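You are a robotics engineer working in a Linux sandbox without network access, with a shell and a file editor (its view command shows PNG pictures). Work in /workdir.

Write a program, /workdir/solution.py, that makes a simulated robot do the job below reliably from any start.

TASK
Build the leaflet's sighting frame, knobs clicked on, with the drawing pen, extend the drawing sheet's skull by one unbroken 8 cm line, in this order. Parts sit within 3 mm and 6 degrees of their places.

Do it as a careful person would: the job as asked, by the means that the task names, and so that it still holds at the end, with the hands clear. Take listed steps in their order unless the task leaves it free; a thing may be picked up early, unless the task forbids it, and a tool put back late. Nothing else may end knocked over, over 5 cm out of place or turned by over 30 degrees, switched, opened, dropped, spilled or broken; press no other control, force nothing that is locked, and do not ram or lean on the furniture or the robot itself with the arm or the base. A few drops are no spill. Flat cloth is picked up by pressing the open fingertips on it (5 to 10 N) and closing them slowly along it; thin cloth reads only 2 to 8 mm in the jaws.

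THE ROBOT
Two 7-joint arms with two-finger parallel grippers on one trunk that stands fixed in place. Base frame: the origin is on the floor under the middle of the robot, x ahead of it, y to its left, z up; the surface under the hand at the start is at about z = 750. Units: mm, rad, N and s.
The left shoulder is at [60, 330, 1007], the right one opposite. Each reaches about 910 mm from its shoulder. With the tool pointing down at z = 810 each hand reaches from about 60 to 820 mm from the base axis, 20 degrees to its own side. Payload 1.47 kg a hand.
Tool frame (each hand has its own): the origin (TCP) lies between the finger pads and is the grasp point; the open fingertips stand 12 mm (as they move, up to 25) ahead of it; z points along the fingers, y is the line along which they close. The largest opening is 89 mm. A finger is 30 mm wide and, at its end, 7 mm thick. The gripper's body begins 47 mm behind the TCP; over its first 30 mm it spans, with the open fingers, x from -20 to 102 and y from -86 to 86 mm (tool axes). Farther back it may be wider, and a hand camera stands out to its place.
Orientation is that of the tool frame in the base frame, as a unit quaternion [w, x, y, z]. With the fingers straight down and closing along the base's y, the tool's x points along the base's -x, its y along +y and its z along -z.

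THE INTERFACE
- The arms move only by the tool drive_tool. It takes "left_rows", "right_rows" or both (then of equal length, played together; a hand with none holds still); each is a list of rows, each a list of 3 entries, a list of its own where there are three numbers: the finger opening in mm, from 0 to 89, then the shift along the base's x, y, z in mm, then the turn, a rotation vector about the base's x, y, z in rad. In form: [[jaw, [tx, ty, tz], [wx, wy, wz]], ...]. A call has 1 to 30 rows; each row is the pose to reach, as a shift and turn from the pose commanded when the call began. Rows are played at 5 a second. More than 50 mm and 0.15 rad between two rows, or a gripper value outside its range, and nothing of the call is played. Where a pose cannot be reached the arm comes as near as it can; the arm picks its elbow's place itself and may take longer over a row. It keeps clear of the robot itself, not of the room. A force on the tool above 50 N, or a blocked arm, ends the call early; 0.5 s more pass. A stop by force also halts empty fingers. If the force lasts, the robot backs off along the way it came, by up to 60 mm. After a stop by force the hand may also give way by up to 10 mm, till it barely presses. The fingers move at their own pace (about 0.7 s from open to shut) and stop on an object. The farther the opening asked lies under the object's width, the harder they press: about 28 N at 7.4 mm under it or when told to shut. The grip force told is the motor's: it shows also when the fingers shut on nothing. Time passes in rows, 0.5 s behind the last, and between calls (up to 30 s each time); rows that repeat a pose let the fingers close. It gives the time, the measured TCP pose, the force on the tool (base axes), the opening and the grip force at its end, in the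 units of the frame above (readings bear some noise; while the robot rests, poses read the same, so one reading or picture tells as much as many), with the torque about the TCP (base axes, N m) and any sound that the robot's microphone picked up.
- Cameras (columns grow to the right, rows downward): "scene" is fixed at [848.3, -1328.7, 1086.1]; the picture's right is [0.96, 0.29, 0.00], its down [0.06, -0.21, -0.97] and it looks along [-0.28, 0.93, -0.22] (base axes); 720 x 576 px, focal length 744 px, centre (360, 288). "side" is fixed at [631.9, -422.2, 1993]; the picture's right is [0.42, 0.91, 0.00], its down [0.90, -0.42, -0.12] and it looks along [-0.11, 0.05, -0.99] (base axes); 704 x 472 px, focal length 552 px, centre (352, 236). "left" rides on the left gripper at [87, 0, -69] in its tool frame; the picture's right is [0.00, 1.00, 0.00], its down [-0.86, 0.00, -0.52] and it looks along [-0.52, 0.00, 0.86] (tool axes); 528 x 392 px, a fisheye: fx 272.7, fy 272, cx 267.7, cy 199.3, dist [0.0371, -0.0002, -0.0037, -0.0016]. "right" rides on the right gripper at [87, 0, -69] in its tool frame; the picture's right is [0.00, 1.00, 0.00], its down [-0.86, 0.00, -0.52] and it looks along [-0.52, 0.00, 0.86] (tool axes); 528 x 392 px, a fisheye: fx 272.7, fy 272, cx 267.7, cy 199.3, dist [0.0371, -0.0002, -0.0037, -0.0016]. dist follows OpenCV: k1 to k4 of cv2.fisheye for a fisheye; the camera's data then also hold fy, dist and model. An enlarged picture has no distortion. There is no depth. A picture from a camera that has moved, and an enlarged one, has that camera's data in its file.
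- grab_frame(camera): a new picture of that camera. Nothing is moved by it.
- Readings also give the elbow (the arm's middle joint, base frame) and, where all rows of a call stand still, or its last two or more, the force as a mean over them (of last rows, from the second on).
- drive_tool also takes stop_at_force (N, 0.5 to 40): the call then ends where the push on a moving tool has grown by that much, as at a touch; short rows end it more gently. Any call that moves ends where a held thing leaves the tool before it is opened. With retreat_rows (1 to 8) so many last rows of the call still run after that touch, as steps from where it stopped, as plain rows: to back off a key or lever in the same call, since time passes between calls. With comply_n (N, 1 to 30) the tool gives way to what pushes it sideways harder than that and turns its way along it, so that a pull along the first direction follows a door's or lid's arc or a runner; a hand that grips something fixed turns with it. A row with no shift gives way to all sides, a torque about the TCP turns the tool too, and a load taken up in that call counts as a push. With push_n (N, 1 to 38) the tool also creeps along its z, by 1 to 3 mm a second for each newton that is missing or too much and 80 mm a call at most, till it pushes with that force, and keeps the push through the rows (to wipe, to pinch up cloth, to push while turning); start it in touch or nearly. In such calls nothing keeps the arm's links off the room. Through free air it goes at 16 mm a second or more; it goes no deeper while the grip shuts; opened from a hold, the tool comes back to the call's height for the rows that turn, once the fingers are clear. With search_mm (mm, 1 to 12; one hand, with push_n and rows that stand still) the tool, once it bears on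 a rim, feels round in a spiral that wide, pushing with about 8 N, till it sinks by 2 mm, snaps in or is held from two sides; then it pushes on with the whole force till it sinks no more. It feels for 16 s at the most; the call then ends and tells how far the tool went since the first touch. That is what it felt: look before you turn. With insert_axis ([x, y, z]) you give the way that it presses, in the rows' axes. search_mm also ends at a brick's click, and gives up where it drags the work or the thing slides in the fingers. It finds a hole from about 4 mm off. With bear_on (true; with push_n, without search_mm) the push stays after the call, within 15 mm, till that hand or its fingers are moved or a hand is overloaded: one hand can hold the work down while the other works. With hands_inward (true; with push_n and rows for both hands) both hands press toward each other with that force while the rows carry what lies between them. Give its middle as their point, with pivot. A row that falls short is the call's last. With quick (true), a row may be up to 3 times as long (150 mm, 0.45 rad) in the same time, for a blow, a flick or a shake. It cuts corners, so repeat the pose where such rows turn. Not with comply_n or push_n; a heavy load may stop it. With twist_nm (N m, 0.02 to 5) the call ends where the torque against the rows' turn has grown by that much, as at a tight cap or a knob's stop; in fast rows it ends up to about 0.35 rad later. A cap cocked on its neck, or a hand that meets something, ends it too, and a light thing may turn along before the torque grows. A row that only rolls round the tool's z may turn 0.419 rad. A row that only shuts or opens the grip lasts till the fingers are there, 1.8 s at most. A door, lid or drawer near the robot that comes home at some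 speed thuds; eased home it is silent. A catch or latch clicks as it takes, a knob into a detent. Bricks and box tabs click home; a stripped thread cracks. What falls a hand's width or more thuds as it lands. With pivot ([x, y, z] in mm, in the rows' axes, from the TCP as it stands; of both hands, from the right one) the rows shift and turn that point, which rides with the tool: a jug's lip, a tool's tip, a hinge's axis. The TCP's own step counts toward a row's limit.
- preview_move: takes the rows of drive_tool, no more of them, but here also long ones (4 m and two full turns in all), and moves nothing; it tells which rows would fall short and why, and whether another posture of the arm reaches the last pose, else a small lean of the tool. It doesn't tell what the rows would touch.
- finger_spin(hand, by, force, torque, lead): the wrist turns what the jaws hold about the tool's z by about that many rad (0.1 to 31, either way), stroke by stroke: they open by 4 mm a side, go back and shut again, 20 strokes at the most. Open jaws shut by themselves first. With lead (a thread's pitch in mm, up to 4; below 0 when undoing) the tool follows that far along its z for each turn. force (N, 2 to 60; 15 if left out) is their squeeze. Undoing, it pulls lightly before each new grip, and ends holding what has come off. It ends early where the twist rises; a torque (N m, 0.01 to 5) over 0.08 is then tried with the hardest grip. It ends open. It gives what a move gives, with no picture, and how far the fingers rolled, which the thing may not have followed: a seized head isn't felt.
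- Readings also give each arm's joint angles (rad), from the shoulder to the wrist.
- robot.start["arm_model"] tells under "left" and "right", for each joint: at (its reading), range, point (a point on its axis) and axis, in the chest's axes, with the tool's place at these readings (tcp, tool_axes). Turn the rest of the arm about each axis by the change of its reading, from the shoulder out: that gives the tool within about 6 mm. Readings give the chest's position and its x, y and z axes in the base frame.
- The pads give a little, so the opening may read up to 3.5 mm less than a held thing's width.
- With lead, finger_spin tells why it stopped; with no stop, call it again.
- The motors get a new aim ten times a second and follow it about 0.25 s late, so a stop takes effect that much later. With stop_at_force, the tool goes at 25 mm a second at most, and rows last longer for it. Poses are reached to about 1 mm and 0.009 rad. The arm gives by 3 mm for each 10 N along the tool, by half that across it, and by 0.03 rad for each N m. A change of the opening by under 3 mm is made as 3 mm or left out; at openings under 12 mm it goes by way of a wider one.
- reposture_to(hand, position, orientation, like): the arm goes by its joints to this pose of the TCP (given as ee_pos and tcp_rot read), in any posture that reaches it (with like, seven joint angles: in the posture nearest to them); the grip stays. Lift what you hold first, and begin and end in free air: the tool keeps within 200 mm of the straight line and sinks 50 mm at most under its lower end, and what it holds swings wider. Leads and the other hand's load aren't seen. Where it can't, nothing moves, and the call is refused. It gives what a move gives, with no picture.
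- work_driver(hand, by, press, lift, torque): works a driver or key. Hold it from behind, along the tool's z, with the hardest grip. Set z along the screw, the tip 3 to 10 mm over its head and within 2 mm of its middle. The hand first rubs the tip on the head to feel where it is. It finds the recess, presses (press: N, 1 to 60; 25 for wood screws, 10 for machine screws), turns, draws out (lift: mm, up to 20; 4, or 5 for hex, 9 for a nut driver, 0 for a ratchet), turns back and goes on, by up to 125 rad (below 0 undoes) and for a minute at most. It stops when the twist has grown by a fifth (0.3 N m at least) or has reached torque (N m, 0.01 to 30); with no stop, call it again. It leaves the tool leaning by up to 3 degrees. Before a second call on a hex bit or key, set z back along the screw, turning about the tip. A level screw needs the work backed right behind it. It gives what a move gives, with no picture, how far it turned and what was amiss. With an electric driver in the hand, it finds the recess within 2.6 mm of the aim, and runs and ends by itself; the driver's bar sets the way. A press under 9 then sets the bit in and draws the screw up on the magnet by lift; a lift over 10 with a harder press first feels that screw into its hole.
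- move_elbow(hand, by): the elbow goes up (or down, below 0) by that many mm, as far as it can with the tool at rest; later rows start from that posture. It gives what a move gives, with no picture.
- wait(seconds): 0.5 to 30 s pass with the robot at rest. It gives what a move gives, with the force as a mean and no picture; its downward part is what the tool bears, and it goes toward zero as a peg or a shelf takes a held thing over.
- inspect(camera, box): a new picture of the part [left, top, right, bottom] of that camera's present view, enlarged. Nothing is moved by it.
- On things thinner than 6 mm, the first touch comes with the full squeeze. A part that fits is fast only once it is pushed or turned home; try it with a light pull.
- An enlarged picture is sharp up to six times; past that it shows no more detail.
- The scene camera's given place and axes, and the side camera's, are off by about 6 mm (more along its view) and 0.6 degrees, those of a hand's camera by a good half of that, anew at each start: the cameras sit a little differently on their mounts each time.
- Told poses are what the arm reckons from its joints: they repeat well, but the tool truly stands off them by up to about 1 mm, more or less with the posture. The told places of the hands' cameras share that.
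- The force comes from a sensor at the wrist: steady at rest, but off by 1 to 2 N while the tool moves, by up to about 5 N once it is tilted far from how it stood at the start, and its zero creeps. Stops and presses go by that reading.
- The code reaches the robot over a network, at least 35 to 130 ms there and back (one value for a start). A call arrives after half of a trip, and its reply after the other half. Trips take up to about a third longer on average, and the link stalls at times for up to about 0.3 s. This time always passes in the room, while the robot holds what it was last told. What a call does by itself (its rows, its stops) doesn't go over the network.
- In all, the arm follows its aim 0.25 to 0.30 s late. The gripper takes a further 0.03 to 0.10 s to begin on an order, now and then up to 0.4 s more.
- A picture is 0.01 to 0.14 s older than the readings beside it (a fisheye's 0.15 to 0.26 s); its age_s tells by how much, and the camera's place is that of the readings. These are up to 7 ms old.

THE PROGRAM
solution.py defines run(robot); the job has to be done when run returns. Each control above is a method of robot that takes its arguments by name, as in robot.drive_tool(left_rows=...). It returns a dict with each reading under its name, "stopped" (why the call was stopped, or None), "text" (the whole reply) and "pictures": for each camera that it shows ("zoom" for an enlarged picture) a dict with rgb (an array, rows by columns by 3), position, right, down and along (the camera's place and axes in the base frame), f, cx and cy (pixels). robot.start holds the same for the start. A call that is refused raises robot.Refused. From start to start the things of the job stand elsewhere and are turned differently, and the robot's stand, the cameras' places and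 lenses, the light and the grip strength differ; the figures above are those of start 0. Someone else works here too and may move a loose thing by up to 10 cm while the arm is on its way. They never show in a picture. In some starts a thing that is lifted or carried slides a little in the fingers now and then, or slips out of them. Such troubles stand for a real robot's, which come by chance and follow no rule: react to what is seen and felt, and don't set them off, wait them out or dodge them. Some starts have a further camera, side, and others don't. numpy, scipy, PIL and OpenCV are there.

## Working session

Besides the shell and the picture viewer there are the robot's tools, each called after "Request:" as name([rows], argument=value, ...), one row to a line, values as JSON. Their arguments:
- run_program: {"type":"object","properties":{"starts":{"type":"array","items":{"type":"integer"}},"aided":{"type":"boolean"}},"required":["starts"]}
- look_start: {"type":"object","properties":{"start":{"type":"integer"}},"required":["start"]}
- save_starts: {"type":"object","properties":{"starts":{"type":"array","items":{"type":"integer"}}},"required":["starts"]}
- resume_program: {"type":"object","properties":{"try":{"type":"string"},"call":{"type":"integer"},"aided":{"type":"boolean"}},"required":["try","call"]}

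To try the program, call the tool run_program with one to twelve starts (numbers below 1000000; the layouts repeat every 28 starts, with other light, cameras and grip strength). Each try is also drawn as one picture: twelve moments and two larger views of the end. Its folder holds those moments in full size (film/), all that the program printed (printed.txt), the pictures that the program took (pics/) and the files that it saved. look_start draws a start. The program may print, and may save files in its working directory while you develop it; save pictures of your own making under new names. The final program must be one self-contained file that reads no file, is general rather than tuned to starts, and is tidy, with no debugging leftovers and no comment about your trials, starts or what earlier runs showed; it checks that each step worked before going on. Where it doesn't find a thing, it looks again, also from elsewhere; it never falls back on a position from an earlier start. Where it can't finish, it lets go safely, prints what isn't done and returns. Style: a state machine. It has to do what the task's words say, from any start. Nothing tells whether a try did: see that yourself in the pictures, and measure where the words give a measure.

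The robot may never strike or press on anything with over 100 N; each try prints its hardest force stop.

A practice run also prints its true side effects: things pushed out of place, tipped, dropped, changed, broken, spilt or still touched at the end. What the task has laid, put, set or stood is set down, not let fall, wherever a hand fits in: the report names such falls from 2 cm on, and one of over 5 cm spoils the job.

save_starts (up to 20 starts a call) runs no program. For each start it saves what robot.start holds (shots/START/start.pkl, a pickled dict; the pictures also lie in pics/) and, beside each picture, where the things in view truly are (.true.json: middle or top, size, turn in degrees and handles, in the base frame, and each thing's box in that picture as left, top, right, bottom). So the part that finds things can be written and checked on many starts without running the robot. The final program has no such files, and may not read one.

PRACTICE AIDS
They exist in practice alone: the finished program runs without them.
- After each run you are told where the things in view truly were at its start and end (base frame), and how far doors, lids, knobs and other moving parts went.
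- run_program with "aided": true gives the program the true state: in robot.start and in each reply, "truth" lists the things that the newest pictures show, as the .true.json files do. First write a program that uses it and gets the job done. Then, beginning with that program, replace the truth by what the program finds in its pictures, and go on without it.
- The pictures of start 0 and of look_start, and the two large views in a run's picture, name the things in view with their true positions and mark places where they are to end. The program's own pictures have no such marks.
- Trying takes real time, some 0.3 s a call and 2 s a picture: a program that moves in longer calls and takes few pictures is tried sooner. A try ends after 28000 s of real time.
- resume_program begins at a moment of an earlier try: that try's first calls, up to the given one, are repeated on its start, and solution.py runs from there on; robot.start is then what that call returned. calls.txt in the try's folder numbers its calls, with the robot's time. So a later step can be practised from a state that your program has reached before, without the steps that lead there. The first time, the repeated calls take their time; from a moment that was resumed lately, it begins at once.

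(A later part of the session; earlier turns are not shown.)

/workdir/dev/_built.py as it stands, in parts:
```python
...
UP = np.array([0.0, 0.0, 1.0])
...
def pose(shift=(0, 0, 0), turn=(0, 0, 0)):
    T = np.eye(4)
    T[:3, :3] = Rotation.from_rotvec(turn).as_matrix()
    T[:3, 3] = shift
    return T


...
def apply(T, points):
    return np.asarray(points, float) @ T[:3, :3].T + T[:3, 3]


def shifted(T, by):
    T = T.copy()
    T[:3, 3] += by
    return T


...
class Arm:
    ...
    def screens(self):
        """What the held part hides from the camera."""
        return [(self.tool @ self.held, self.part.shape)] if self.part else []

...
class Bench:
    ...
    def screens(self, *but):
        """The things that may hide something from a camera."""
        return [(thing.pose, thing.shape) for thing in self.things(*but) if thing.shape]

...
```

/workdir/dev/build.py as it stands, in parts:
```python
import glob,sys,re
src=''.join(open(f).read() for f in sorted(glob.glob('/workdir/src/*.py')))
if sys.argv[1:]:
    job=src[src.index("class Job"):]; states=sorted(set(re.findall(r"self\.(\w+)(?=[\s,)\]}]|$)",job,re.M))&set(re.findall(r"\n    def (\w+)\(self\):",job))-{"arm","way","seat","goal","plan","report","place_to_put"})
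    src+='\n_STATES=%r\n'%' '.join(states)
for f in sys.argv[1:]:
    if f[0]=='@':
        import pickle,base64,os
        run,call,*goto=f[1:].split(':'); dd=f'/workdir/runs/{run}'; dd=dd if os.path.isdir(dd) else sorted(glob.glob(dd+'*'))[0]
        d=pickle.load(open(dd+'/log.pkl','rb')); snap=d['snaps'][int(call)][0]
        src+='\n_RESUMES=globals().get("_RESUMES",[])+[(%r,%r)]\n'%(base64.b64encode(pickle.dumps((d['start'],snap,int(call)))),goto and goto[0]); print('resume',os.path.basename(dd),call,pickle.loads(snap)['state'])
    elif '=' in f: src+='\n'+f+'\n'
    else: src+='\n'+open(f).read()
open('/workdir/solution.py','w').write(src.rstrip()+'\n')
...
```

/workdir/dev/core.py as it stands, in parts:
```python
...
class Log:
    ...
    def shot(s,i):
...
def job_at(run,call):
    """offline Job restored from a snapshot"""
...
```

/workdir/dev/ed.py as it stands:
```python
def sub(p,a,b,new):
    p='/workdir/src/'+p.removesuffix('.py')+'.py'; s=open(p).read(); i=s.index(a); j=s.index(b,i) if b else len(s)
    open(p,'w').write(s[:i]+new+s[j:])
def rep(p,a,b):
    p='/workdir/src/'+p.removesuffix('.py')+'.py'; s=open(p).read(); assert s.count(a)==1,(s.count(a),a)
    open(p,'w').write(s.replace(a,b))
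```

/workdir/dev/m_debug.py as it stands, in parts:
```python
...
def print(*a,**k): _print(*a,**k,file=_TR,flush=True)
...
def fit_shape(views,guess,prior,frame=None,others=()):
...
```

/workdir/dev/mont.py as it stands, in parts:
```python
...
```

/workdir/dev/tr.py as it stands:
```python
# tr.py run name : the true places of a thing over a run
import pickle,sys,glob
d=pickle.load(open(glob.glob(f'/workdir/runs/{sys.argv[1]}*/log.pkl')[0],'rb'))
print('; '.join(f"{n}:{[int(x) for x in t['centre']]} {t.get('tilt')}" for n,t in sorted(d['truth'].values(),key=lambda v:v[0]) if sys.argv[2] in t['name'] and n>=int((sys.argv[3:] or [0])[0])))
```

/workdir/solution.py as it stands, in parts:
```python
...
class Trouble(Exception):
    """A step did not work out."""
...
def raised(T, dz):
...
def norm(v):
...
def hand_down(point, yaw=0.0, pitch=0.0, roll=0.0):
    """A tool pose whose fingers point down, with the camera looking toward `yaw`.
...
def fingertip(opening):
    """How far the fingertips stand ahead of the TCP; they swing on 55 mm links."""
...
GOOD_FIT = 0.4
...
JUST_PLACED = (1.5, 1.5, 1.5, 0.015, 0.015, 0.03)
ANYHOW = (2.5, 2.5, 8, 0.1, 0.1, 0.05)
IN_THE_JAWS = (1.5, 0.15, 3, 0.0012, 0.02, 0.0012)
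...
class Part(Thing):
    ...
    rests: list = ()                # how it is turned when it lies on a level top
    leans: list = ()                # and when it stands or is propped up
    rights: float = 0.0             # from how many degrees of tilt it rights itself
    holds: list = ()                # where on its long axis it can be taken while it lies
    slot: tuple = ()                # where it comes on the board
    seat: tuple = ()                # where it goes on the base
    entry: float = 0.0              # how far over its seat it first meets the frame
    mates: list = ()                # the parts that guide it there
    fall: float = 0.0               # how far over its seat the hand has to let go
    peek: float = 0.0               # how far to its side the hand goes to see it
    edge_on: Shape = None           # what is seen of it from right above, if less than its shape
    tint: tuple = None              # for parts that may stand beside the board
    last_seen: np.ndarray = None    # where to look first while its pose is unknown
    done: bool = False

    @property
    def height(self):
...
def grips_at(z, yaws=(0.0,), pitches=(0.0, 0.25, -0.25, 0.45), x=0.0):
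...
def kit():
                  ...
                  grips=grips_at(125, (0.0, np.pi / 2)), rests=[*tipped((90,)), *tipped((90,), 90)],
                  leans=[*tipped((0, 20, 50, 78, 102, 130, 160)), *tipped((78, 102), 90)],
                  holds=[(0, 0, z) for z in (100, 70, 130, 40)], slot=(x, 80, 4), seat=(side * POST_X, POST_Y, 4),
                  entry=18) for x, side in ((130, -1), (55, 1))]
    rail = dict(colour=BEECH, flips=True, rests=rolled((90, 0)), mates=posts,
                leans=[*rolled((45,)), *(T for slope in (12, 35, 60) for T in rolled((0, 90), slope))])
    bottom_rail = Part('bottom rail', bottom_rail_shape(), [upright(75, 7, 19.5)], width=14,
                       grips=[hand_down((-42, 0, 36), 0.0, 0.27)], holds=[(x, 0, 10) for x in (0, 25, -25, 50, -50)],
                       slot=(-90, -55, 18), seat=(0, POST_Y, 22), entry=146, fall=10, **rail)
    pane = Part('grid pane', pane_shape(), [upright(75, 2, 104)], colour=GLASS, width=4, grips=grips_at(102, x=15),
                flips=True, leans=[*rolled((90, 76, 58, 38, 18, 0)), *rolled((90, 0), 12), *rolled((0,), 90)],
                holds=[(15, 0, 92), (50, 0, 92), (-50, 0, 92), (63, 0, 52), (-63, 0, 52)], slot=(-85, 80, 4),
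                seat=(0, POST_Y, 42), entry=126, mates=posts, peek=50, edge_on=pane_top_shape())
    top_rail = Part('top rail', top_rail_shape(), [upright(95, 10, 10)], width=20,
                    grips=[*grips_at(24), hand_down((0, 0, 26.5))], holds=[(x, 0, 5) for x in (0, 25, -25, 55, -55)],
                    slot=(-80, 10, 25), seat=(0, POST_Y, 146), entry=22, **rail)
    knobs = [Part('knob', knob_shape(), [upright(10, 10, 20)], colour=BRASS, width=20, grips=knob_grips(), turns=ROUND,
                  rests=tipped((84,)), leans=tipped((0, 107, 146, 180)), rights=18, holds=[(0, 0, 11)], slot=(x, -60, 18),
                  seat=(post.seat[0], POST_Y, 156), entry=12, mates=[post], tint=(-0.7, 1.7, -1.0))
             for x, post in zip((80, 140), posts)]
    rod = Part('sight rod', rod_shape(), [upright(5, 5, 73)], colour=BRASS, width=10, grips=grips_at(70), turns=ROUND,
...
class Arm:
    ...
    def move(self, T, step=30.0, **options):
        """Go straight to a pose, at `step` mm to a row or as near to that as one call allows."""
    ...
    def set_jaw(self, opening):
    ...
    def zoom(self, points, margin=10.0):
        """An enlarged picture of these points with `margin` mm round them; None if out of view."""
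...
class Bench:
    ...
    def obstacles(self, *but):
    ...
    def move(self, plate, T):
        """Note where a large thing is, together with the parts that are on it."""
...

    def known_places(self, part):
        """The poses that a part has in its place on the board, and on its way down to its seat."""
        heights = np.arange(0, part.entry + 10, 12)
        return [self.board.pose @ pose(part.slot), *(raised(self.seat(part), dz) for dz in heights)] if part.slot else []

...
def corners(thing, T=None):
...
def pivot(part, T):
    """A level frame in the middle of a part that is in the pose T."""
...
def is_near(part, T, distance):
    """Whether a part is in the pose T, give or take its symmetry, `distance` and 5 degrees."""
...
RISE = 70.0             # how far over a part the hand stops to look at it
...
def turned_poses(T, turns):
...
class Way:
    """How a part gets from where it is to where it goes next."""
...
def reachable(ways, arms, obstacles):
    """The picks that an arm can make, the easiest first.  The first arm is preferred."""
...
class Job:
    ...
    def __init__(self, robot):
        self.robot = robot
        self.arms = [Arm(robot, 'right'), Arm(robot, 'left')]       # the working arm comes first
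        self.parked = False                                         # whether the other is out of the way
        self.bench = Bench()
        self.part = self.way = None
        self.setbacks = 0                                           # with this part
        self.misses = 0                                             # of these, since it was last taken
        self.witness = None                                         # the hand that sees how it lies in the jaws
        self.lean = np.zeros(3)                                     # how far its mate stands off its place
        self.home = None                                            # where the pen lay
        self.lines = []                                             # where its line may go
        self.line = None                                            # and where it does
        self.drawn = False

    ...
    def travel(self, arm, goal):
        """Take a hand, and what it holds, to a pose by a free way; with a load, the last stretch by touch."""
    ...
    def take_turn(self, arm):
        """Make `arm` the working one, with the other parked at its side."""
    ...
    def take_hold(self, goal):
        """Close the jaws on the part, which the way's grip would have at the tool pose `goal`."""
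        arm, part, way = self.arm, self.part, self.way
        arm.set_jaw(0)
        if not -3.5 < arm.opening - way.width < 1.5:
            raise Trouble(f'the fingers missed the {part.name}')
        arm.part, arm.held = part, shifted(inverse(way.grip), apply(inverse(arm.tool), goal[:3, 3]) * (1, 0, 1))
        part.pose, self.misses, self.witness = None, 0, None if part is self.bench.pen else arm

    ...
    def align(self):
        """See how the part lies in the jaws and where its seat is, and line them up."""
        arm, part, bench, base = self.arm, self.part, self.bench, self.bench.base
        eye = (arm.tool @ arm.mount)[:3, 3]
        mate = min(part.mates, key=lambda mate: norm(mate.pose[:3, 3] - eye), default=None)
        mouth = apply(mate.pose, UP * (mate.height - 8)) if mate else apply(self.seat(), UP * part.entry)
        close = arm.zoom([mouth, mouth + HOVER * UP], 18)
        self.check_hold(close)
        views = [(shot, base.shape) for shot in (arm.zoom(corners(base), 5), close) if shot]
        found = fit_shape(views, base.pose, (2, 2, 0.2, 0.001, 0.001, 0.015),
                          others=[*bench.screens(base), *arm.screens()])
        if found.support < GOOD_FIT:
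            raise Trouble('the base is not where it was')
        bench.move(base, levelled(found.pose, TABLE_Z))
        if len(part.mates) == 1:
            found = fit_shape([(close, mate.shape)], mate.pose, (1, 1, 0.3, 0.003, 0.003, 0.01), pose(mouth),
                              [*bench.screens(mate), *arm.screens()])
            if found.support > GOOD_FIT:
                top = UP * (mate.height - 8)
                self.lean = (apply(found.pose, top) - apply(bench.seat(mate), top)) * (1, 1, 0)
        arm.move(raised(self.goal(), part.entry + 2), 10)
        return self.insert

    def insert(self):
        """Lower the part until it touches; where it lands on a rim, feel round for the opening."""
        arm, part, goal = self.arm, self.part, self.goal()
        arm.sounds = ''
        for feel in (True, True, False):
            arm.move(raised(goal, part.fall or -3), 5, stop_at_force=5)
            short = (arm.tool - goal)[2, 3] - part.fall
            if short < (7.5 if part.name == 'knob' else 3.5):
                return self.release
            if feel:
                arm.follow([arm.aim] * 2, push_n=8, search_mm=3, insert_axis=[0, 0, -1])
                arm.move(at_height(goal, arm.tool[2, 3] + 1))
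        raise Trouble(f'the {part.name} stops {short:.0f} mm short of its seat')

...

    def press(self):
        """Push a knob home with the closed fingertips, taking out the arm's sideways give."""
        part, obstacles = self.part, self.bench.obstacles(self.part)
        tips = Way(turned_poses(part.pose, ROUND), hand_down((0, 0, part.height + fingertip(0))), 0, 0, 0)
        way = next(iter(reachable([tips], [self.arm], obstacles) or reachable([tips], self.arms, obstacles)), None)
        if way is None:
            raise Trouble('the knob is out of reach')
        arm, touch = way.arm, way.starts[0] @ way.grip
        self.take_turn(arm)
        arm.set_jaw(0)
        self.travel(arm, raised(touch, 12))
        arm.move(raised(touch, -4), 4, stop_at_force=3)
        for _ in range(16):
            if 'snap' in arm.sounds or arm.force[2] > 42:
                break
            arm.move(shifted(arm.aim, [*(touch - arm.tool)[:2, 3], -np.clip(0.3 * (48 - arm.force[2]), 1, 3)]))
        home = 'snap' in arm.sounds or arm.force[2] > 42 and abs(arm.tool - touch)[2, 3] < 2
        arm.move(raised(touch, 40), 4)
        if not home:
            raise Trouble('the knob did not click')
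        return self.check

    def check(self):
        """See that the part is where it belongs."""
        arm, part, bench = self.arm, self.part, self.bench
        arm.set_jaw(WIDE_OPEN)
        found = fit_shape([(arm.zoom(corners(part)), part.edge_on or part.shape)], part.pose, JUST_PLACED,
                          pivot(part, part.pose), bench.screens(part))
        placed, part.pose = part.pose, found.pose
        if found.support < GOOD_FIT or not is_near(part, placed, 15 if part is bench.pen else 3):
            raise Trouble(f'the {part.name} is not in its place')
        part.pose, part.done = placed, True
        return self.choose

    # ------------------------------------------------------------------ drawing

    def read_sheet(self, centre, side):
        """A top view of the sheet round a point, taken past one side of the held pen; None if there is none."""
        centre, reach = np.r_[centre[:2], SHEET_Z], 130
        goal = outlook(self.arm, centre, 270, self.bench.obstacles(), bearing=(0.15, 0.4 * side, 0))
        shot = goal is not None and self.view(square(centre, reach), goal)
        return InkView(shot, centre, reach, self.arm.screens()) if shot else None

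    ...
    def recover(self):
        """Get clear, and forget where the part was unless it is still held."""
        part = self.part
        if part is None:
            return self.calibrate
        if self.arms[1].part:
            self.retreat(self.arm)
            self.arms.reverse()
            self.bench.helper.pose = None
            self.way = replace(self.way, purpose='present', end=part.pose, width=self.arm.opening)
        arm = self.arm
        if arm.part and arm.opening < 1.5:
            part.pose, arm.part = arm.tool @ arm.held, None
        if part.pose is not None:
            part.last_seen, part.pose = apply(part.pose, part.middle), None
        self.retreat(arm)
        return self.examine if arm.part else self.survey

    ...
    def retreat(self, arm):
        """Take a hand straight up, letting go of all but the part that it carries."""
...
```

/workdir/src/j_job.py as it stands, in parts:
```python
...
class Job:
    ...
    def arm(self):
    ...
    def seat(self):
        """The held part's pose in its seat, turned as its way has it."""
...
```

```bash
cd /workdir && export OMP_NUM_THREADS=1 OPENBLAS_NUM_THREADS=1; cat > /tmp/t.py <<'EOF'
exec(open('/workdir/dev/core.py').read())
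def lean(bench,post,shot):
    top=UP*(post.height-8); seat=bench.seat(post); out=bench.base.pose[:3,1]*np.sign(post.seat[0])
    fits=[]
    for a in (0,0.02,0.04):
        T=pose(seat[:3,3],a*out)@shifted(seat,-seat[:3,3])
        fits.append(fit_shape([(shot,post.shape)],T,(1,1,0.3,0.003,0.003,0.01),pose(apply(T,top)),bench.screens(post)))
    f=max(fits,key=lambda f:f.support)
    return (apply(f.pose,top)-apply(seat,top))@bench.base.pose[:3,:2],f.support
for d in sorted(glob.glob('/workdir/runs/042*'))+sorted(glob.glob('/workdir/runs/036*')):
    run=os.path.basename(d)
    if not os.path.exists(d+'/log.pkl'): continue
    L=Log(run); out=run[:3]+run[-2:]
    for c,sn in L.d['snaps'].items():
        s=pickle.loads(sn[0])
        if s['state']!='check' or s['job']['part'][1] not in (2,3): continue
        job,_=job_at(run,c); i=next(i for i,r in enumerate(L.raw) if r[4]>=c and r[5].startswith('check'))
        out+=' |'+job.part.name[0]+job.arm.side[0]
        for post in job.part.mates:
            l,s=lean(job.bench,post,L.shot(i)); out+=f' {l[0]:4.1f},{l[1]:4.1f} s{s:.2f}'
    print(out,flush=True)
EOF
python /tmp/t.py
```

```text
04260 |pr
04261 |pr
04262 |pr
04263 |pr
04264 |pr
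04265 |pr
04266 |pr
04267 |pr
04269 |pr
03648 |pr
03649 |pr
03650 |pr
03651 |pr
03652 |pr
03653 |pr
03655 |pr
03656 |pr
03657 |pr
03659 |pr
```

```bash
cd /workdir && export OMP_NUM_THREADS=1 OPENBLAS_NUM_THREADS=1; sed -i 's/not in (2,3)/not in (5,6)/' /tmp/t.py; cp /tmp/t.py dev/evlean.py; python /tmp/t.py
```

```text
04260 |br  0.9, 0.4 s0.80  5.8,-0.5 s0.58 |gr -0.9, 0.3 s0.78  0.4, 0.1 s0.73
04261 |br -0.4, 0.1 s0.80  2.2, 0.3 s0.69 |gr -0.4, 0.1 s0.84  0.3, 0.4 s0.76
04262 |br -0.2,-0.1 s0.76  5.7, 0.1 s0.62 |gr -0.0,-0.5 s0.77  0.4,-0.3 s0.75
04263 |br -0.6,-0.5 s0.83 -1.1, 0.1 s0.69 |gr -0.7, 0.0 s0.85  0.7, 0.4 s0.79
04264 |br -0.2, 0.4 s0.80  2.2, 0.5 s0.65 |gr -0.2, 0.1 s0.74  0.7, 0.6 s0.77
04265 |bl -2.7,-0.2 s0.82 -0.2, 0.1 s0.79 |gl -2.5,-0.2 s0.74 -0.3, 0.2 s0.81
04266 |br -0.0, 0.1 s0.80  5.6,-0.1 s0.74 |gr  0.3, 0.0 s0.83  0.8,-0.2 s0.76
04267 |br -2.9,-0.4 s0.68  0.2,-0.5 s0.81 |gr  0.1,-0.5 s0.72  1.0,-0.7 s0.78
04269 |br -2.7,-0.3 s0.91 -0.7,-0.2 s0.82 |gl -0.8,-0.0 s0.82  5.4, 0.3 s0.89
03648 |bl  0.7,-0.2 s0.79  2.8,-0.5 s0.65 |gl -0.1,-0.3 s0.69 -0.2,-0.4 s0.77
03649 |br  0.5, 0.6 s0.78  0.4,-0.4 s0.70 |gr  0.3, 0.7 s0.80  0.1, 0.5 s0.77
03650 |br -5.9, 0.1 s0.64 -0.1,-0.5 s0.81 |gr -0.3,-0.2 s0.75  0.2,-0.8 s0.81
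03651 |br -5.4,-0.4 s0.74 -0.6,-0.4 s0.76
03652 |br -5.3,-0.4 s0.78 -0.6,-0.7 s0.80 |gr -0.5, 0.0 s0.79 -0.3, 0.1 s0.83
03653 |br  0.0, 0.5 s0.81  5.4,-0.1 s0.70 |gr -0.1, 0.4 s0.86  0.6, 0.1 s0.82
03655 |br  0.3, 0.2 s0.80 -1.0, 0.3 s0.74 |gr -6.3,-0.2 s0.76  0.6,-0.1 s0.85
03656 |bl  0.6, 0.2 s0.77 -0.3,-0.3 s0.64 |gl -0.3,-2.1 s0.68  0.1,-0.0 s0.75
03657 |bl -2.5,-0.4 s0.56 -0.3,-0.1 s0.82 |gl -0.3,-0.1 s0.75  0.2,-0.1 s0.82
03659 |br -0.0, 0.2 s0.67 -1.8, 0.8 s0.75 |gr -0.1, 0.3 s0.70  5.1, 0.1 s0.77
```

```bash
cd /workdir && cat > /tmp/e.py <<'EOF'
exec(open('/workdir/dev/ed.py').read())
sub('j_job',"        if len(part.mates) == 1:","    def insert(self):",'''        if len(part.mates) == 1:
            self.lean = bench.lean(mate, close, arm.screens())
        arm.move(raised(self.goal(), part.entry + 2), 10)
        return self.insert

''')
rep('g_bench','''    def known_places(self, part):''','''    def lean(self, part, shot, screens=(), tilts=(0.0,)):
        """How far a picture shows the top of a seated upright off its place, trying these tilts along the frame."""
        seat, top = self.seat(part), UP * (part.height - 8)
        fits = [fit_shape([(shot, part.shape)], T, LEANING, pose(apply(T, top)), [*self.screens(part), *screens])
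                for T in (seat @ pose(turn=(0, tilt * np.sign(part.seat[0]), 0)) for tilt in tilts)]
        found = max(fits, key=lambda fit: fit.support)
        return (apply(found.pose, top) - apply(seat, top)) * (1, 1, 0) * (found.support > GOOD_FIT)

    def known_places(self, part):''')
rep('c_fit','''ANYHOW = ''','''LEANING = (1, 1, 0.3, 0.003, 0.003, 0.01)
ANYHOW = ''')
sub('j_job',"    def press(self):","        arm.set_jaw(0)\n        self.travel(arm, raised(touch, 12))",'''    def reach_for(self, part, grips, opening):
        """The tool's pose for one of the grips on a seated part; the other arm takes over if it has to."""
        ways = [Way(turned_poses(part.pose, part.turns), grip, opening, 0, 0) for grip in grips]
        for arm in self.arms:
            for way in reachable(ways, [arm], self.bench.obstacles(part)):
                self.take_turn(arm)
                return way.starts[0] @ way.grip
        raise Trouble(f'the {part.name} is out of reach')

    def press(self):
        """Push a knob home with the closed fingertips, taking out the arm's sideways give."""
        touch = self.reach_for(self.part, [hand_down((0, 0, self.part.height + fingertip(0)))], 0)
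        arm = self.arm
''')
sub('j_job',"        found = fit_shape([(arm.zoom(corners(part)), part.edge_on","    # ------------------------------------------------------------------ drawing",'''        shot = arm.zoom(corners(part))
        found = fit_shape([(shot, part.edge_on or part.shape)], part.pose, JUST_PLACED, pivot(part, part.pose),
                          bench.screens(part))
        placed, part.pose = part.pose, found.pose
        if found.support < GOOD_FIT or not is_near(part, placed, 15 if part is bench.pen else 3):
            raise Trouble(f'the {part.name} is not in its place')
        part.pose, part.done = placed, True
        self.leaning = [post for post in part.mates
                        if part.in_grooves and norm(bench.lean(post, shot, tilts=(0.0, 0.02, 0.04))) > 1.8]
        return self.true_up if self.leaning else self.choose

    def true_up(self):
        """A post that the part has pushed outward is drawn upright by its pin."""
        post = self.leaning.pop()
        goal = self.reach_for(post, grips_at(post.height + 12, (np.pi / 2,)), 28)
        arm = self.arm
        arm.set_jaw(28)
        self.travel(arm, raised(goal, 25))
        if arm.move(goal, 8, stop_at_force=4):
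            raise Trouble('the fingers met the top of a post')
        arm.set_jaw(0)
        if arm.opening < 4:
            raise Trouble('the fingers missed the pin of a post')
        arm.set_jaw(28)
        arm.move(raised(goal, RISE))
        return self.true_up if self.leaning else self.choose

''')
rep('j_job','''            part.last_seen, part.pose = apply(part.pose, part.middle), None
        self.retreat(arm)''','''            part.last_seen, part.pose, part.done = apply(part.pose, part.middle), None, False
        self.retreat(arm)''')
rep('j_job','''        self.home = None   ''','''        self.leaning = []                                           # the posts that it has pushed outward
        self.home = None   ''')
rep('d_parts','''    fall: float = 0.0 ''','''    in_grooves: bool = False        # whether it goes between them
    fall: float = 0.0 ''')
rep('d_parts',"entry=146, fall=10, **rail)","entry=146, in_grooves=True, fall=10, **rail)")
rep('d_parts',"entry=126, mates=posts, peek=50,","entry=126, mates=posts, in_grooves=True, peek=50,")
EOF
python /tmp/e.py; sed -i 's/"place_to_put"}/"pen_down"}/' dev/build.py; python dev/build.py dev/m_debug.py; grep -n "^_STATES" solution.py | cut -c1-400
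```

```text
2468:_STATES='align approach brace calibrate carry check check_line choose drag draw examine give_up go_on grasp insert lay lift poise present press read_sketch recover release resume search set_down survey take_over take_stock tip_up true_up use withdraw'
```

Request:
run_program(starts=[47,59,68,55,70,71], aided=true)

```text
start 47: the program ran to its end; ended at 1540 s after 840 calls; force stops 0; side effects: none; picture: runs/044_start47/film.png
truly, at the start (base frame, mm): frame base middle [419.0, -177.0, 761.0], turned -78.0 degrees; grooved post middle [450.0, 121.0, 836.0], turned -98.0 degrees; grooved post middle [439.0, 47.0, 836.0], turned -98.0 degrees; bottom rail middle [337.0, 284.0, 778.0], turned -98.0 degrees; grid pane middle [468.0, 260.0, 806.0], turned -98.0 degrees; top rail middle [400.0, 265.0, 780.0], turned -98.0 degrees; sight rod middle [383.0, 115.0, 790.0], turned -98.0 degrees; sight sleeve middle [246.0, -93.0, 770.0], turned -156.0 degrees; peep sight middle [301.0, 178.0, 792.0], turned -98.0 degrees; post knob middle [308.0, 116.0, 778.0], turned -98.0 degrees; post knob middle [325.0, -82.0, 760.0], turned -97.0 degrees; drawing pen middle [697.0, 26.0, 756.0], turned -173.0 degrees; drawing sheet middle [700.0, -104.0, 750.0], its own corners [[552.0, 101.0, 750.0], [550.0, -309.0, 758.0], [848.0, -310.0, 754.0], [848.0, 110.0, 754.0]], 100% lying open; frame board middle [378.0, 187.0, 764.0], turned -98.0 degrees
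truly, at the end (base frame, mm): frame base middle [419.0, -177.0, 761.0], turned -78.0 degrees; grooved post middle [483.0, -245.0, 836.0], turned -78.0 degrees; grooved post middle [450.0, -88.0, 836.0], turned -78.0 degrees; bottom rail middle [466.0, -168.0, 782.0], turned 102.0 degrees; grid pane middle [466.0, -167.0, 844.0], turned 102.0 degrees; top rail middle [466.0, -167.0, 902.0], turned 102.0 degrees; sight rod middle [368.0, -187.0, 790.0], turned -33.0 degrees; sight sleeve middle [369.0, -187.0, 792.0], turned 171.0 degrees; peep sight middle [369.0, -187.0, 836.0], turned -79.0 degrees; post knob middle [450.0, -88.0, 917.0], turned 11.0 degrees; post knob middle [483.0, -245.0, 917.0], turned 50.0 degrees; drawing pen middle [700.0, 26.0, 756.0], turned -174.0 degrees; drawing sheet middle [701.0, -103.0, 750.0], its own corners [[557.0, 104.0, 750.0], [549.0, -307.0, 758.0], [847.0, -311.0, 754.0], [852.0, 109.0, 754.0]], 100% lying open; frame leaflet middle [346.0, -560.0, 883.0], turned -91.0 degrees
SUMMARY seated 11 calls 840 MB 660 events ['54:the post has slid in the jaws', '112:the fingers missed the bottom rail', '318:the knob slipped out of the fingers', '372:the knob has slid in the jaws']

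start 59: the program ran to its end; ended at 1033 s after 576 calls; force stops 0; side effects: none; picture: runs/044_start59/film.png
truly, at the start (base frame, mm): frame base middle [401.0, -321.0, 761.0], turned 0.0 degrees; grooved post middle [478.0, 28.0, 836.0], turned -90.0 degrees; grooved post middle [478.0, -47.0, 836.0], turned -90.0 degrees; bottom rail middle [343.0, 173.0, 778.0], turned -90.0 degrees; grid pane middle [476.0, 168.0, 806.0], turned -90.0 degrees; top rail middle [408.0, 163.0, 780.0], turned -90.0 degrees; sight rod middle [413.0, 13.0, 790.0], turned -90.0 degrees; sight sleeve middle [413.0, -52.0, 788.0], turned -90.0 degrees; peep sight middle [323.0, 63.0, 792.0], turned -90.0 degrees; post knob middle [338.0, 3.0, 778.0], turned -90.0 degrees; post knob middle [346.0, -236.0, 760.0], turned 3.0 degrees; drawing pen middle [697.0, -75.0, 756.0], turned -173.0 degrees; drawing sheet middle [700.0, -204.0, 750.0], its own corners [[552.0, 1.0, 750.0], [550.0, -410.0, 758.0], [848.0, -410.0, 754.0], [848.0, 10.0, 754.0]], 100% lying open; frame board middle [398.0, 83.0, 764.0], turned -90.0 degrees; graphite pencil middle [666.0, -473.0, 754.0], turned -2.0 degrees; dip pen middle [665.0, -527.0, 754.0], turned 95.0 degrees
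truly, at the end (base frame, mm): frame base middle [401.0, -321.0, 761.0], turned 0.0 degrees; grooved post middle [481.0, -273.0, 836.0], turned -180.0 degrees; grooved post middle [321.0, -273.0, 836.0], turned 0.0 degrees; bottom rail middle [402.0, -273.0, 782.0], turned -180.0 degrees; grid pane middle [402.0, -273.0, 844.0], turned 0.0 degrees; top rail middle [402.0, -273.0, 902.0], turned -180.0 degrees; sight rod middle [402.0, -372.0, 790.0], turned -178.0 degrees; sight sleeve middle [402.0, -373.0, 792.0], turned -67.0 degrees; peep sight middle [402.0, -373.0, 836.0], turned -179.0 degrees; post knob middle [321.0, -273.0, 917.0], turned 136.0 degrees; post knob middle [481.0, -272.0, 918.0], turned 4.0 degrees; drawing pen middle [697.0, -74.0, 756.0], turned -173.0 degrees; drawing sheet middle [702.0, -204.0, 750.0], its own corners [[548.0, -4.0, 750.0], [559.0, -414.0, 758.0], [857.0, -405.0, 754.0], [843.0, 14.0, 754.0]], 100% lying open; frame leaflet middle [362.0, -658.0, 883.0], turned -83.0 degrees
SUMMARY seated 11 calls 576 MB 661 events ['320:the base is not where it was', '357:the base is not where it was', '394:the base is not where it was', '492:the pen cannot be seen from the side']

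start 68: the program ran to its end; ended at 740 s after 443 calls; force stops 0; side effects: none; picture: runs/044_start68/film.png
truly, at the start (base frame, mm): frame base middle [441.0, -235.0, 761.0], turned -11.0 degrees; grooved post middle [500.0, 86.0, 836.0], turned -84.0 degrees; grooved post middle [508.0, 12.0, 836.0], turned -84.0 degrees; bottom rail middle [350.0, 216.0, 778.0], turned -84.0 degrees; grid pane middle [483.0, 225.0, 806.0], turned -84.0 degrees; top rail middle [416.0, 213.0, 780.0], turned -84.0 degrees; sight rod middle [437.0, 64.0, 790.0], turned -84.0 degrees; sight sleeve middle [444.0, 0.0, 788.0], turned -84.0 degrees; peep sight middle [342.0, 104.0, 792.0], turned -84.0 degrees; post knob middle [364.0, 46.0, 778.0], turned -84.0 degrees; post knob middle [370.0, -13.0, 778.0], turned -84.0 degrees; drawing pen middle [747.0, -25.0, 756.0], turned -173.0 degrees; drawing sheet middle [750.0, -154.0, 750.0], its own corners [[602.0, 51.0, 750.0], [600.0, -360.0, 758.0], [898.0, -360.0, 754.0], [898.0, 60.0, 754.0]], 100% lying open; frame board middle [415.0, 132.0, 764.0], turned -84.0 degrees; brown wrapping paper middle [724.0, 303.0, 752.0], its own corners [[603.0, 415.0, 750.0], [658.0, 191.0, 752.0], [850.0, 179.0, 753.0], [790.0, 484.0, 756.0]], 100% lying open
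truly, at the end (base frame, mm): frame base middle [441.0, -235.0, 761.0], turned -11.0 degrees; grooved post middle [529.0, -202.0, 836.0], turned 169.0 degrees; grooved post middle [371.0, -173.0, 836.0], turned 169.0 degrees; bottom rail middle [450.0, -188.0, 782.0], turned -11.0 degrees; grid pane middle [450.0, -188.0, 844.0], turned 169.0 degrees; top rail middle [450.0, -187.0, 902.0], turned 170.0 degrees; sight rod middle [432.0, -286.0, 791.0], turned -146.0 degrees; sight sleeve middle [432.0, -286.0, 792.0], turned -146.0 degrees; peep sight middle [433.0, -287.0, 836.0], turned -11.0 degrees; post knob middle [371.0, -173.0, 917.0], turned -11.0 degrees; post knob middle [529.0, -202.0, 917.0], turned -101.0 degrees; drawing pen middle [748.0, -23.0, 756.0], turned -175.0 degrees; drawing sheet middle [750.0, -154.0, 750.0], its own corners [[605.0, 52.0, 750.0], [599.0, -359.0, 758.0], [897.0, -362.0, 754.0], [901.0, 58.0, 754.0]], 100% lying open; frame leaflet middle [407.0, -606.0, 883.0], turned -87.0 degrees
SUMMARY seated 11 calls 443 MB 742 events ['37:the post slipped out of the fingers']

start 55: the program ran to its end; ended at 618 s after 388 calls; force stops 0; side effects: none; picture: runs/044_start55/film.png
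truly, at the start (base frame, mm): frame base middle [401.0, -301.0, 761.0], turned -73.0 degrees; grooved post middle [524.0, 8.0, 836.0], turned -84.0 degrees; grooved post middle [532.0, -66.0, 836.0], turned -84.0 degrees; bottom rail middle [374.0, 138.0, 778.0], turned -84.0 degrees; grid pane middle [507.0, 147.0, 806.0], turned -84.0 degrees; top rail middle [439.0, 135.0, 780.0], turned -84.0 degrees; sight rod middle [461.0, -14.0, 790.0], turned -84.0 degrees; sight sleeve middle [468.0, -78.0, 788.0], turned -84.0 degrees; peep sight middle [366.0, 26.0, 792.0], turned -84.0 degrees; post knob middle [387.0, -32.0, 778.0], turned -84.0 degrees; post knob middle [394.0, -91.0, 778.0], turned -84.0 degrees; drawing pen middle [745.0, -48.0, 756.0], turned 180.0 degrees; drawing sheet middle [750.0, -204.0, 750.0], its own corners [[602.0, 1.0, 750.0], [600.0, -410.0, 758.0], [898.0, -410.0, 754.0], [898.0, 10.0, 754.0]], 100% lying open; frame board middle [438.0, 54.0, 764.0], turned -84.0 degrees; graphite pencil middle [716.0, -473.0, 754.0], turned -2.0 degrees; brown wrapping paper middle [724.0, 253.0, 752.0], its own corners [[603.0, 365.0, 750.0], [658.0, 141.0, 752.0], [850.0, 129.0, 753.0], [790.0, 434.0, 756.0]], 100% lying open
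truly, at the end (base frame, mm): frame base middle [401.0, -301.0, 761.0], turned -73.0 degrees; grooved post middle [471.0, -363.0, 836.0], turned -73.0 degrees; grooved post middle [423.0, -210.0, 836.0], turned 107.0 degrees; bottom rail middle [446.0, -286.0, 782.0], turned -73.0 degrees; grid pane middle [446.0, -286.0, 844.0], turned -73.0 degrees; top rail middle [447.0, -287.0, 902.0], turned -73.0 degrees; sight rod middle [351.0, -316.0, 790.0], turned -49.0 degrees; sight sleeve middle [352.0, -316.0, 792.0], turned -28.0 degrees; peep sight middle [352.0, -316.0, 836.0], turned -73.0 degrees; post knob middle [423.0, -210.0, 917.0], turned -73.0 degrees; post knob middle [471.0, -363.0, 917.0], turned 17.0 degrees; drawing pen middle [746.0, -46.0, 756.0], turned 180.0 degrees; drawing sheet middle [750.0, -204.0, 750.0], its own corners [[602.0, 1.0, 750.0], [600.0, -410.0, 758.0], [898.0, -410.0, 754.0], [898.0, 10.0, 754.0]], 100% lying open; frame leaflet middle [408.0, -659.0, 883.0], turned -87.0 degrees
SUMMARY seated 11 calls 388 MB 660 events []

start 70: the program ran to its end; ended at 669 s after 413 calls; force stops 0; side effects: none; picture: runs/044_start70/film.png
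truly, at the start (base frame, mm): frame base middle [442.0, -142.0, 761.0], turned -23.0 degrees; grooved post middle [481.0, 177.0, 836.0], turned -97.0 degrees; grooved post middle [471.0, 102.0, 836.0], turned -97.0 degrees; bottom rail middle [364.0, 337.0, 778.0], turned -97.0 degrees; grid pane middle [496.0, 316.0, 806.0], turned -97.0 degrees; top rail middle [428.0, 319.0, 780.0], turned -97.0 degrees; sight rod middle [414.0, 170.0, 790.0], turned -97.0 degrees; sight sleeve middle [406.0, 105.0, 788.0], turned -97.0 degrees; peep sight middle [331.0, 230.0, 792.0], turned -97.0 degrees; post knob middle [339.0, 169.0, 778.0], turned -97.0 degrees; post knob middle [331.0, 110.0, 778.0], turned -97.0 degrees; drawing pen middle [747.0, 75.0, 756.0], turned -173.0 degrees; drawing sheet middle [750.0, -54.0, 750.0], its own corners [[602.0, 151.0, 750.0], [600.0, -260.0, 758.0], [898.0, -260.0, 754.0], [898.0, 160.0, 754.0]], 100% lying open; frame board middle [408.0, 241.0, 764.0], turned -97.0 degrees; frame leaflet middle [404.0, -492.0, 883.0], turned -86.0 degrees; graphite pencil middle [716.0, -323.0, 754.0], turned -2.0 degrees
truly, at the end (base frame, mm): frame base middle [442.0, -142.0, 761.0], turned -23.0 degrees; grooved post middle [535.0, -129.0, 836.0], turned -23.0 degrees; grooved post middle [387.0, -67.0, 836.0], turned -23.0 degrees; bottom rail middle [461.0, -98.0, 782.0], turned 157.0 degrees; grid pane middle [460.0, -98.0, 844.0], turned -23.0 degrees; top rail middle [461.0, -98.0, 902.0], turned -23.0 degrees; sight rod middle [422.0, -190.0, 790.0], turned -45.0 degrees; sight sleeve middle [422.0, -190.0, 792.0], turned -113.0 degrees; peep sight middle [422.0, -190.0, 836.0], turned -23.0 degrees; post knob middle [387.0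, -67.0, 917.0], turned -67.0 degrees; post knob middle [535.0, -129.0, 917.0], turned -113.0 degrees; drawing pen middle [747.0, 76.0, 756.0], turned -173.0 degrees; drawing sheet middle [751.0, -54.0, 750.0], its own corners [[609.0, 154.0, 750.0], [597.0, -256.0, 758.0], [895.0, -264.0, 754.0], [905.0, 156.0, 754.0]], 100% lying open
SUMMARY seated 11 calls 413 MB 660 events []

start 71: the program ran to its end; ended at 603 s after 391 calls; force stops 0; side effects: none; picture: runs/044_start71/film.png
truly, at the start (base frame, mm): frame base middle [449.0, -226.0, 761.0], turned -80.0 degrees; grooved post middle [500.0, 38.0, 836.0], turned -88.0 degrees; grooved post middle [503.0, -37.0, 836.0], turned -88.0 degrees; bottom rail middle [361.0, 178.0, 778.0], turned -88.0 degrees; grid pane middle [494.0, 177.0, 806.0], turned -88.0 degrees; top rail middle [426.0, 170.0, 780.0], turned -88.0 degrees; sight rod middle [436.0, 20.0, 790.0], turned -88.0 degrees; sight sleeve middle [438.0, -45.0, 788.0], turned -88.0 degrees; peep sight middle [344.0, 68.0, 792.0], turned -88.0 degrees; post knob middle [361.0, 8.0, 778.0], turned -88.0 degrees; post knob middle [363.0, -52.0, 778.0], turned -88.0 degrees; drawing pen middle [747.0, -25.0, 756.0], turned -173.0 degrees; drawing sheet middle [750.0, -154.0, 750.0], its own corners [[602.0, 51.0, 750.0], [600.0, -360.0, 758.0], [898.0, -360.0, 754.0], [898.0, 60.0, 754.0]], 100% lying open; frame board middle [419.0, 90.0, 764.0], turned -88.0 degrees; pen cap middle [740.0, 34.0, 758.0], turned -173.0 degrees; brown wrapping paper middle [724.0, 303.0, 752.0], its own corners [[603.0, 415.0, 750.0], [658.0, 191.0, 752.0], [850.0, 179.0, 753.0], [790.0, 484.0, 756.0]], 100% lying open
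truly, at the end (base frame, mm): frame base middle [449.0, -226.0, 761.0], turned -80.0 degrees; grooved post middle [510.0, -296.0, 836.0], turned -80.0 degrees; grooved post middle [483.0, -139.0, 836.0], turned 100.0 degrees; bottom rail middle [496.0, -217.0, 782.0], turned -80.0 degrees; grid pane middle [496.0, -218.0, 844.0], turned -80.0 degrees; top rail middle [497.0, -217.0, 902.0], turned -80.0 degrees; sight rod middle [398.0, -236.0, 790.0], turned -35.0 degrees; sight sleeve middle [398.0, -235.0, 792.0], turned -35.0 degrees; peep sight middle [398.0, -236.0, 836.0], turned -80.0 degrees; post knob middle [483.0, -139.0, 917.0], turned -80.0 degrees; post knob middle [510.0, -296.0, 917.0], turned -170.0 degrees; drawing pen middle [748.0, -25.0, 756.0], turned -174.0 degrees; drawing sheet middle [751.0, -154.0, 750.0], its own corners [[608.0, 53.0, 750.0], [598.0, -358.0, 758.0], [896.0, -363.0, 754.0], [904.0, 56.0, 754.0]], 100% lying open; frame leaflet middle [423.0, -586.0, 883.0], turned -95.0 degrees
SUMMARY seated 11 calls 391 MB 660 events []
```

```bash
cd /workdir && cp -r src old/src_044; export OMP_NUM_THREADS=1 OPENBLAS_NUM_THREADS=1; rm -f m.png; python dev/evd.py 044; python dev/vd.py 044; grep -B4 '!! TROUBLE the base' runs/044_start59/trace.txt | grep 'fit#\|==' | cut -c1-130; grep -B3 '!! TROUBLE the pen' runs/044_start59/trace.txt | cut -c1-170; grep -c 'true_up' runs/044*/trace.txt
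```

```text
044_start47 left askew 0.01  | short -1.7 aside 0.2 darkest at 3.0 0.4 parts 1
044_start55 left askew -0.03  | short -0.7 aside -2.4 darkest at 3.0 -0.8 parts 2
044_start59 right askew 0.11  | short 2.3 aside 0.7 darkest at 0.9 -0.5 parts 1
044_start68 left askew -0.02  | short -3.1 aside -2.1 darkest at 2.3 -1.6 parts 1
044_start70 left askew -0.01  | short -1.6 aside -1.3 darkest at 2.1 -0.1 parts 1
044_start71 left askew -0.01  | short -1.8 aside 0.7 darkest at 3.1 1.0 parts 1
  == carry peep sight @311
  == align peep sight @317
      fit#72 peep sight s=0.71/0.2 d=[0.1 -0.0 -0.3] r=[0 2 -0] at=[404.3 -372.0 848.5]
      fit#73 base s=0.37/0.3 d=[-0.4 -0.2 -0.2] r=[-0 -0 1] at=[402.6 -320.6 749.8]
  == carry peep sight @349
  == align peep sight @354
      fit#112 peep sight s=0.67/0.2 d=[0.9 0.0 -1.0] r=[-0 4 0] at=[404.5 -372.7 849.9]
      fit#113 base s=0.38/0.3 d=[-0.3 -0.1 -0.2] r=[-0 -0 1] at=[402.7 -320.5 749.8]
  == carry peep sight @386
  == align peep sight @391
      fit#152 peep sight s=0.65/0.2 d=[0.6 0.3 -1.2] r=[-1 9 0] at=[404.3 -373.1 850.1]
      fit#153 base s=0.38/0.3 d=[-0.5 -0.1 -0.1] r=[-0 -0 1] at=[402.6 -320.4 749.9]
  == use drawing pen @480
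  == read_sketch drawing pen @480
  == poise drawing pen @488
  !! TROUBLE the pen cannot be seen from the side
runs/044_start47/trace.txt:1
runs/044_start55/trace.txt:0
runs/044_start59/trace.txt:1
runs/044_start68/trace.txt:1
runs/044_start70/trace.txt:1
runs/044_start71/trace.txt:0
```

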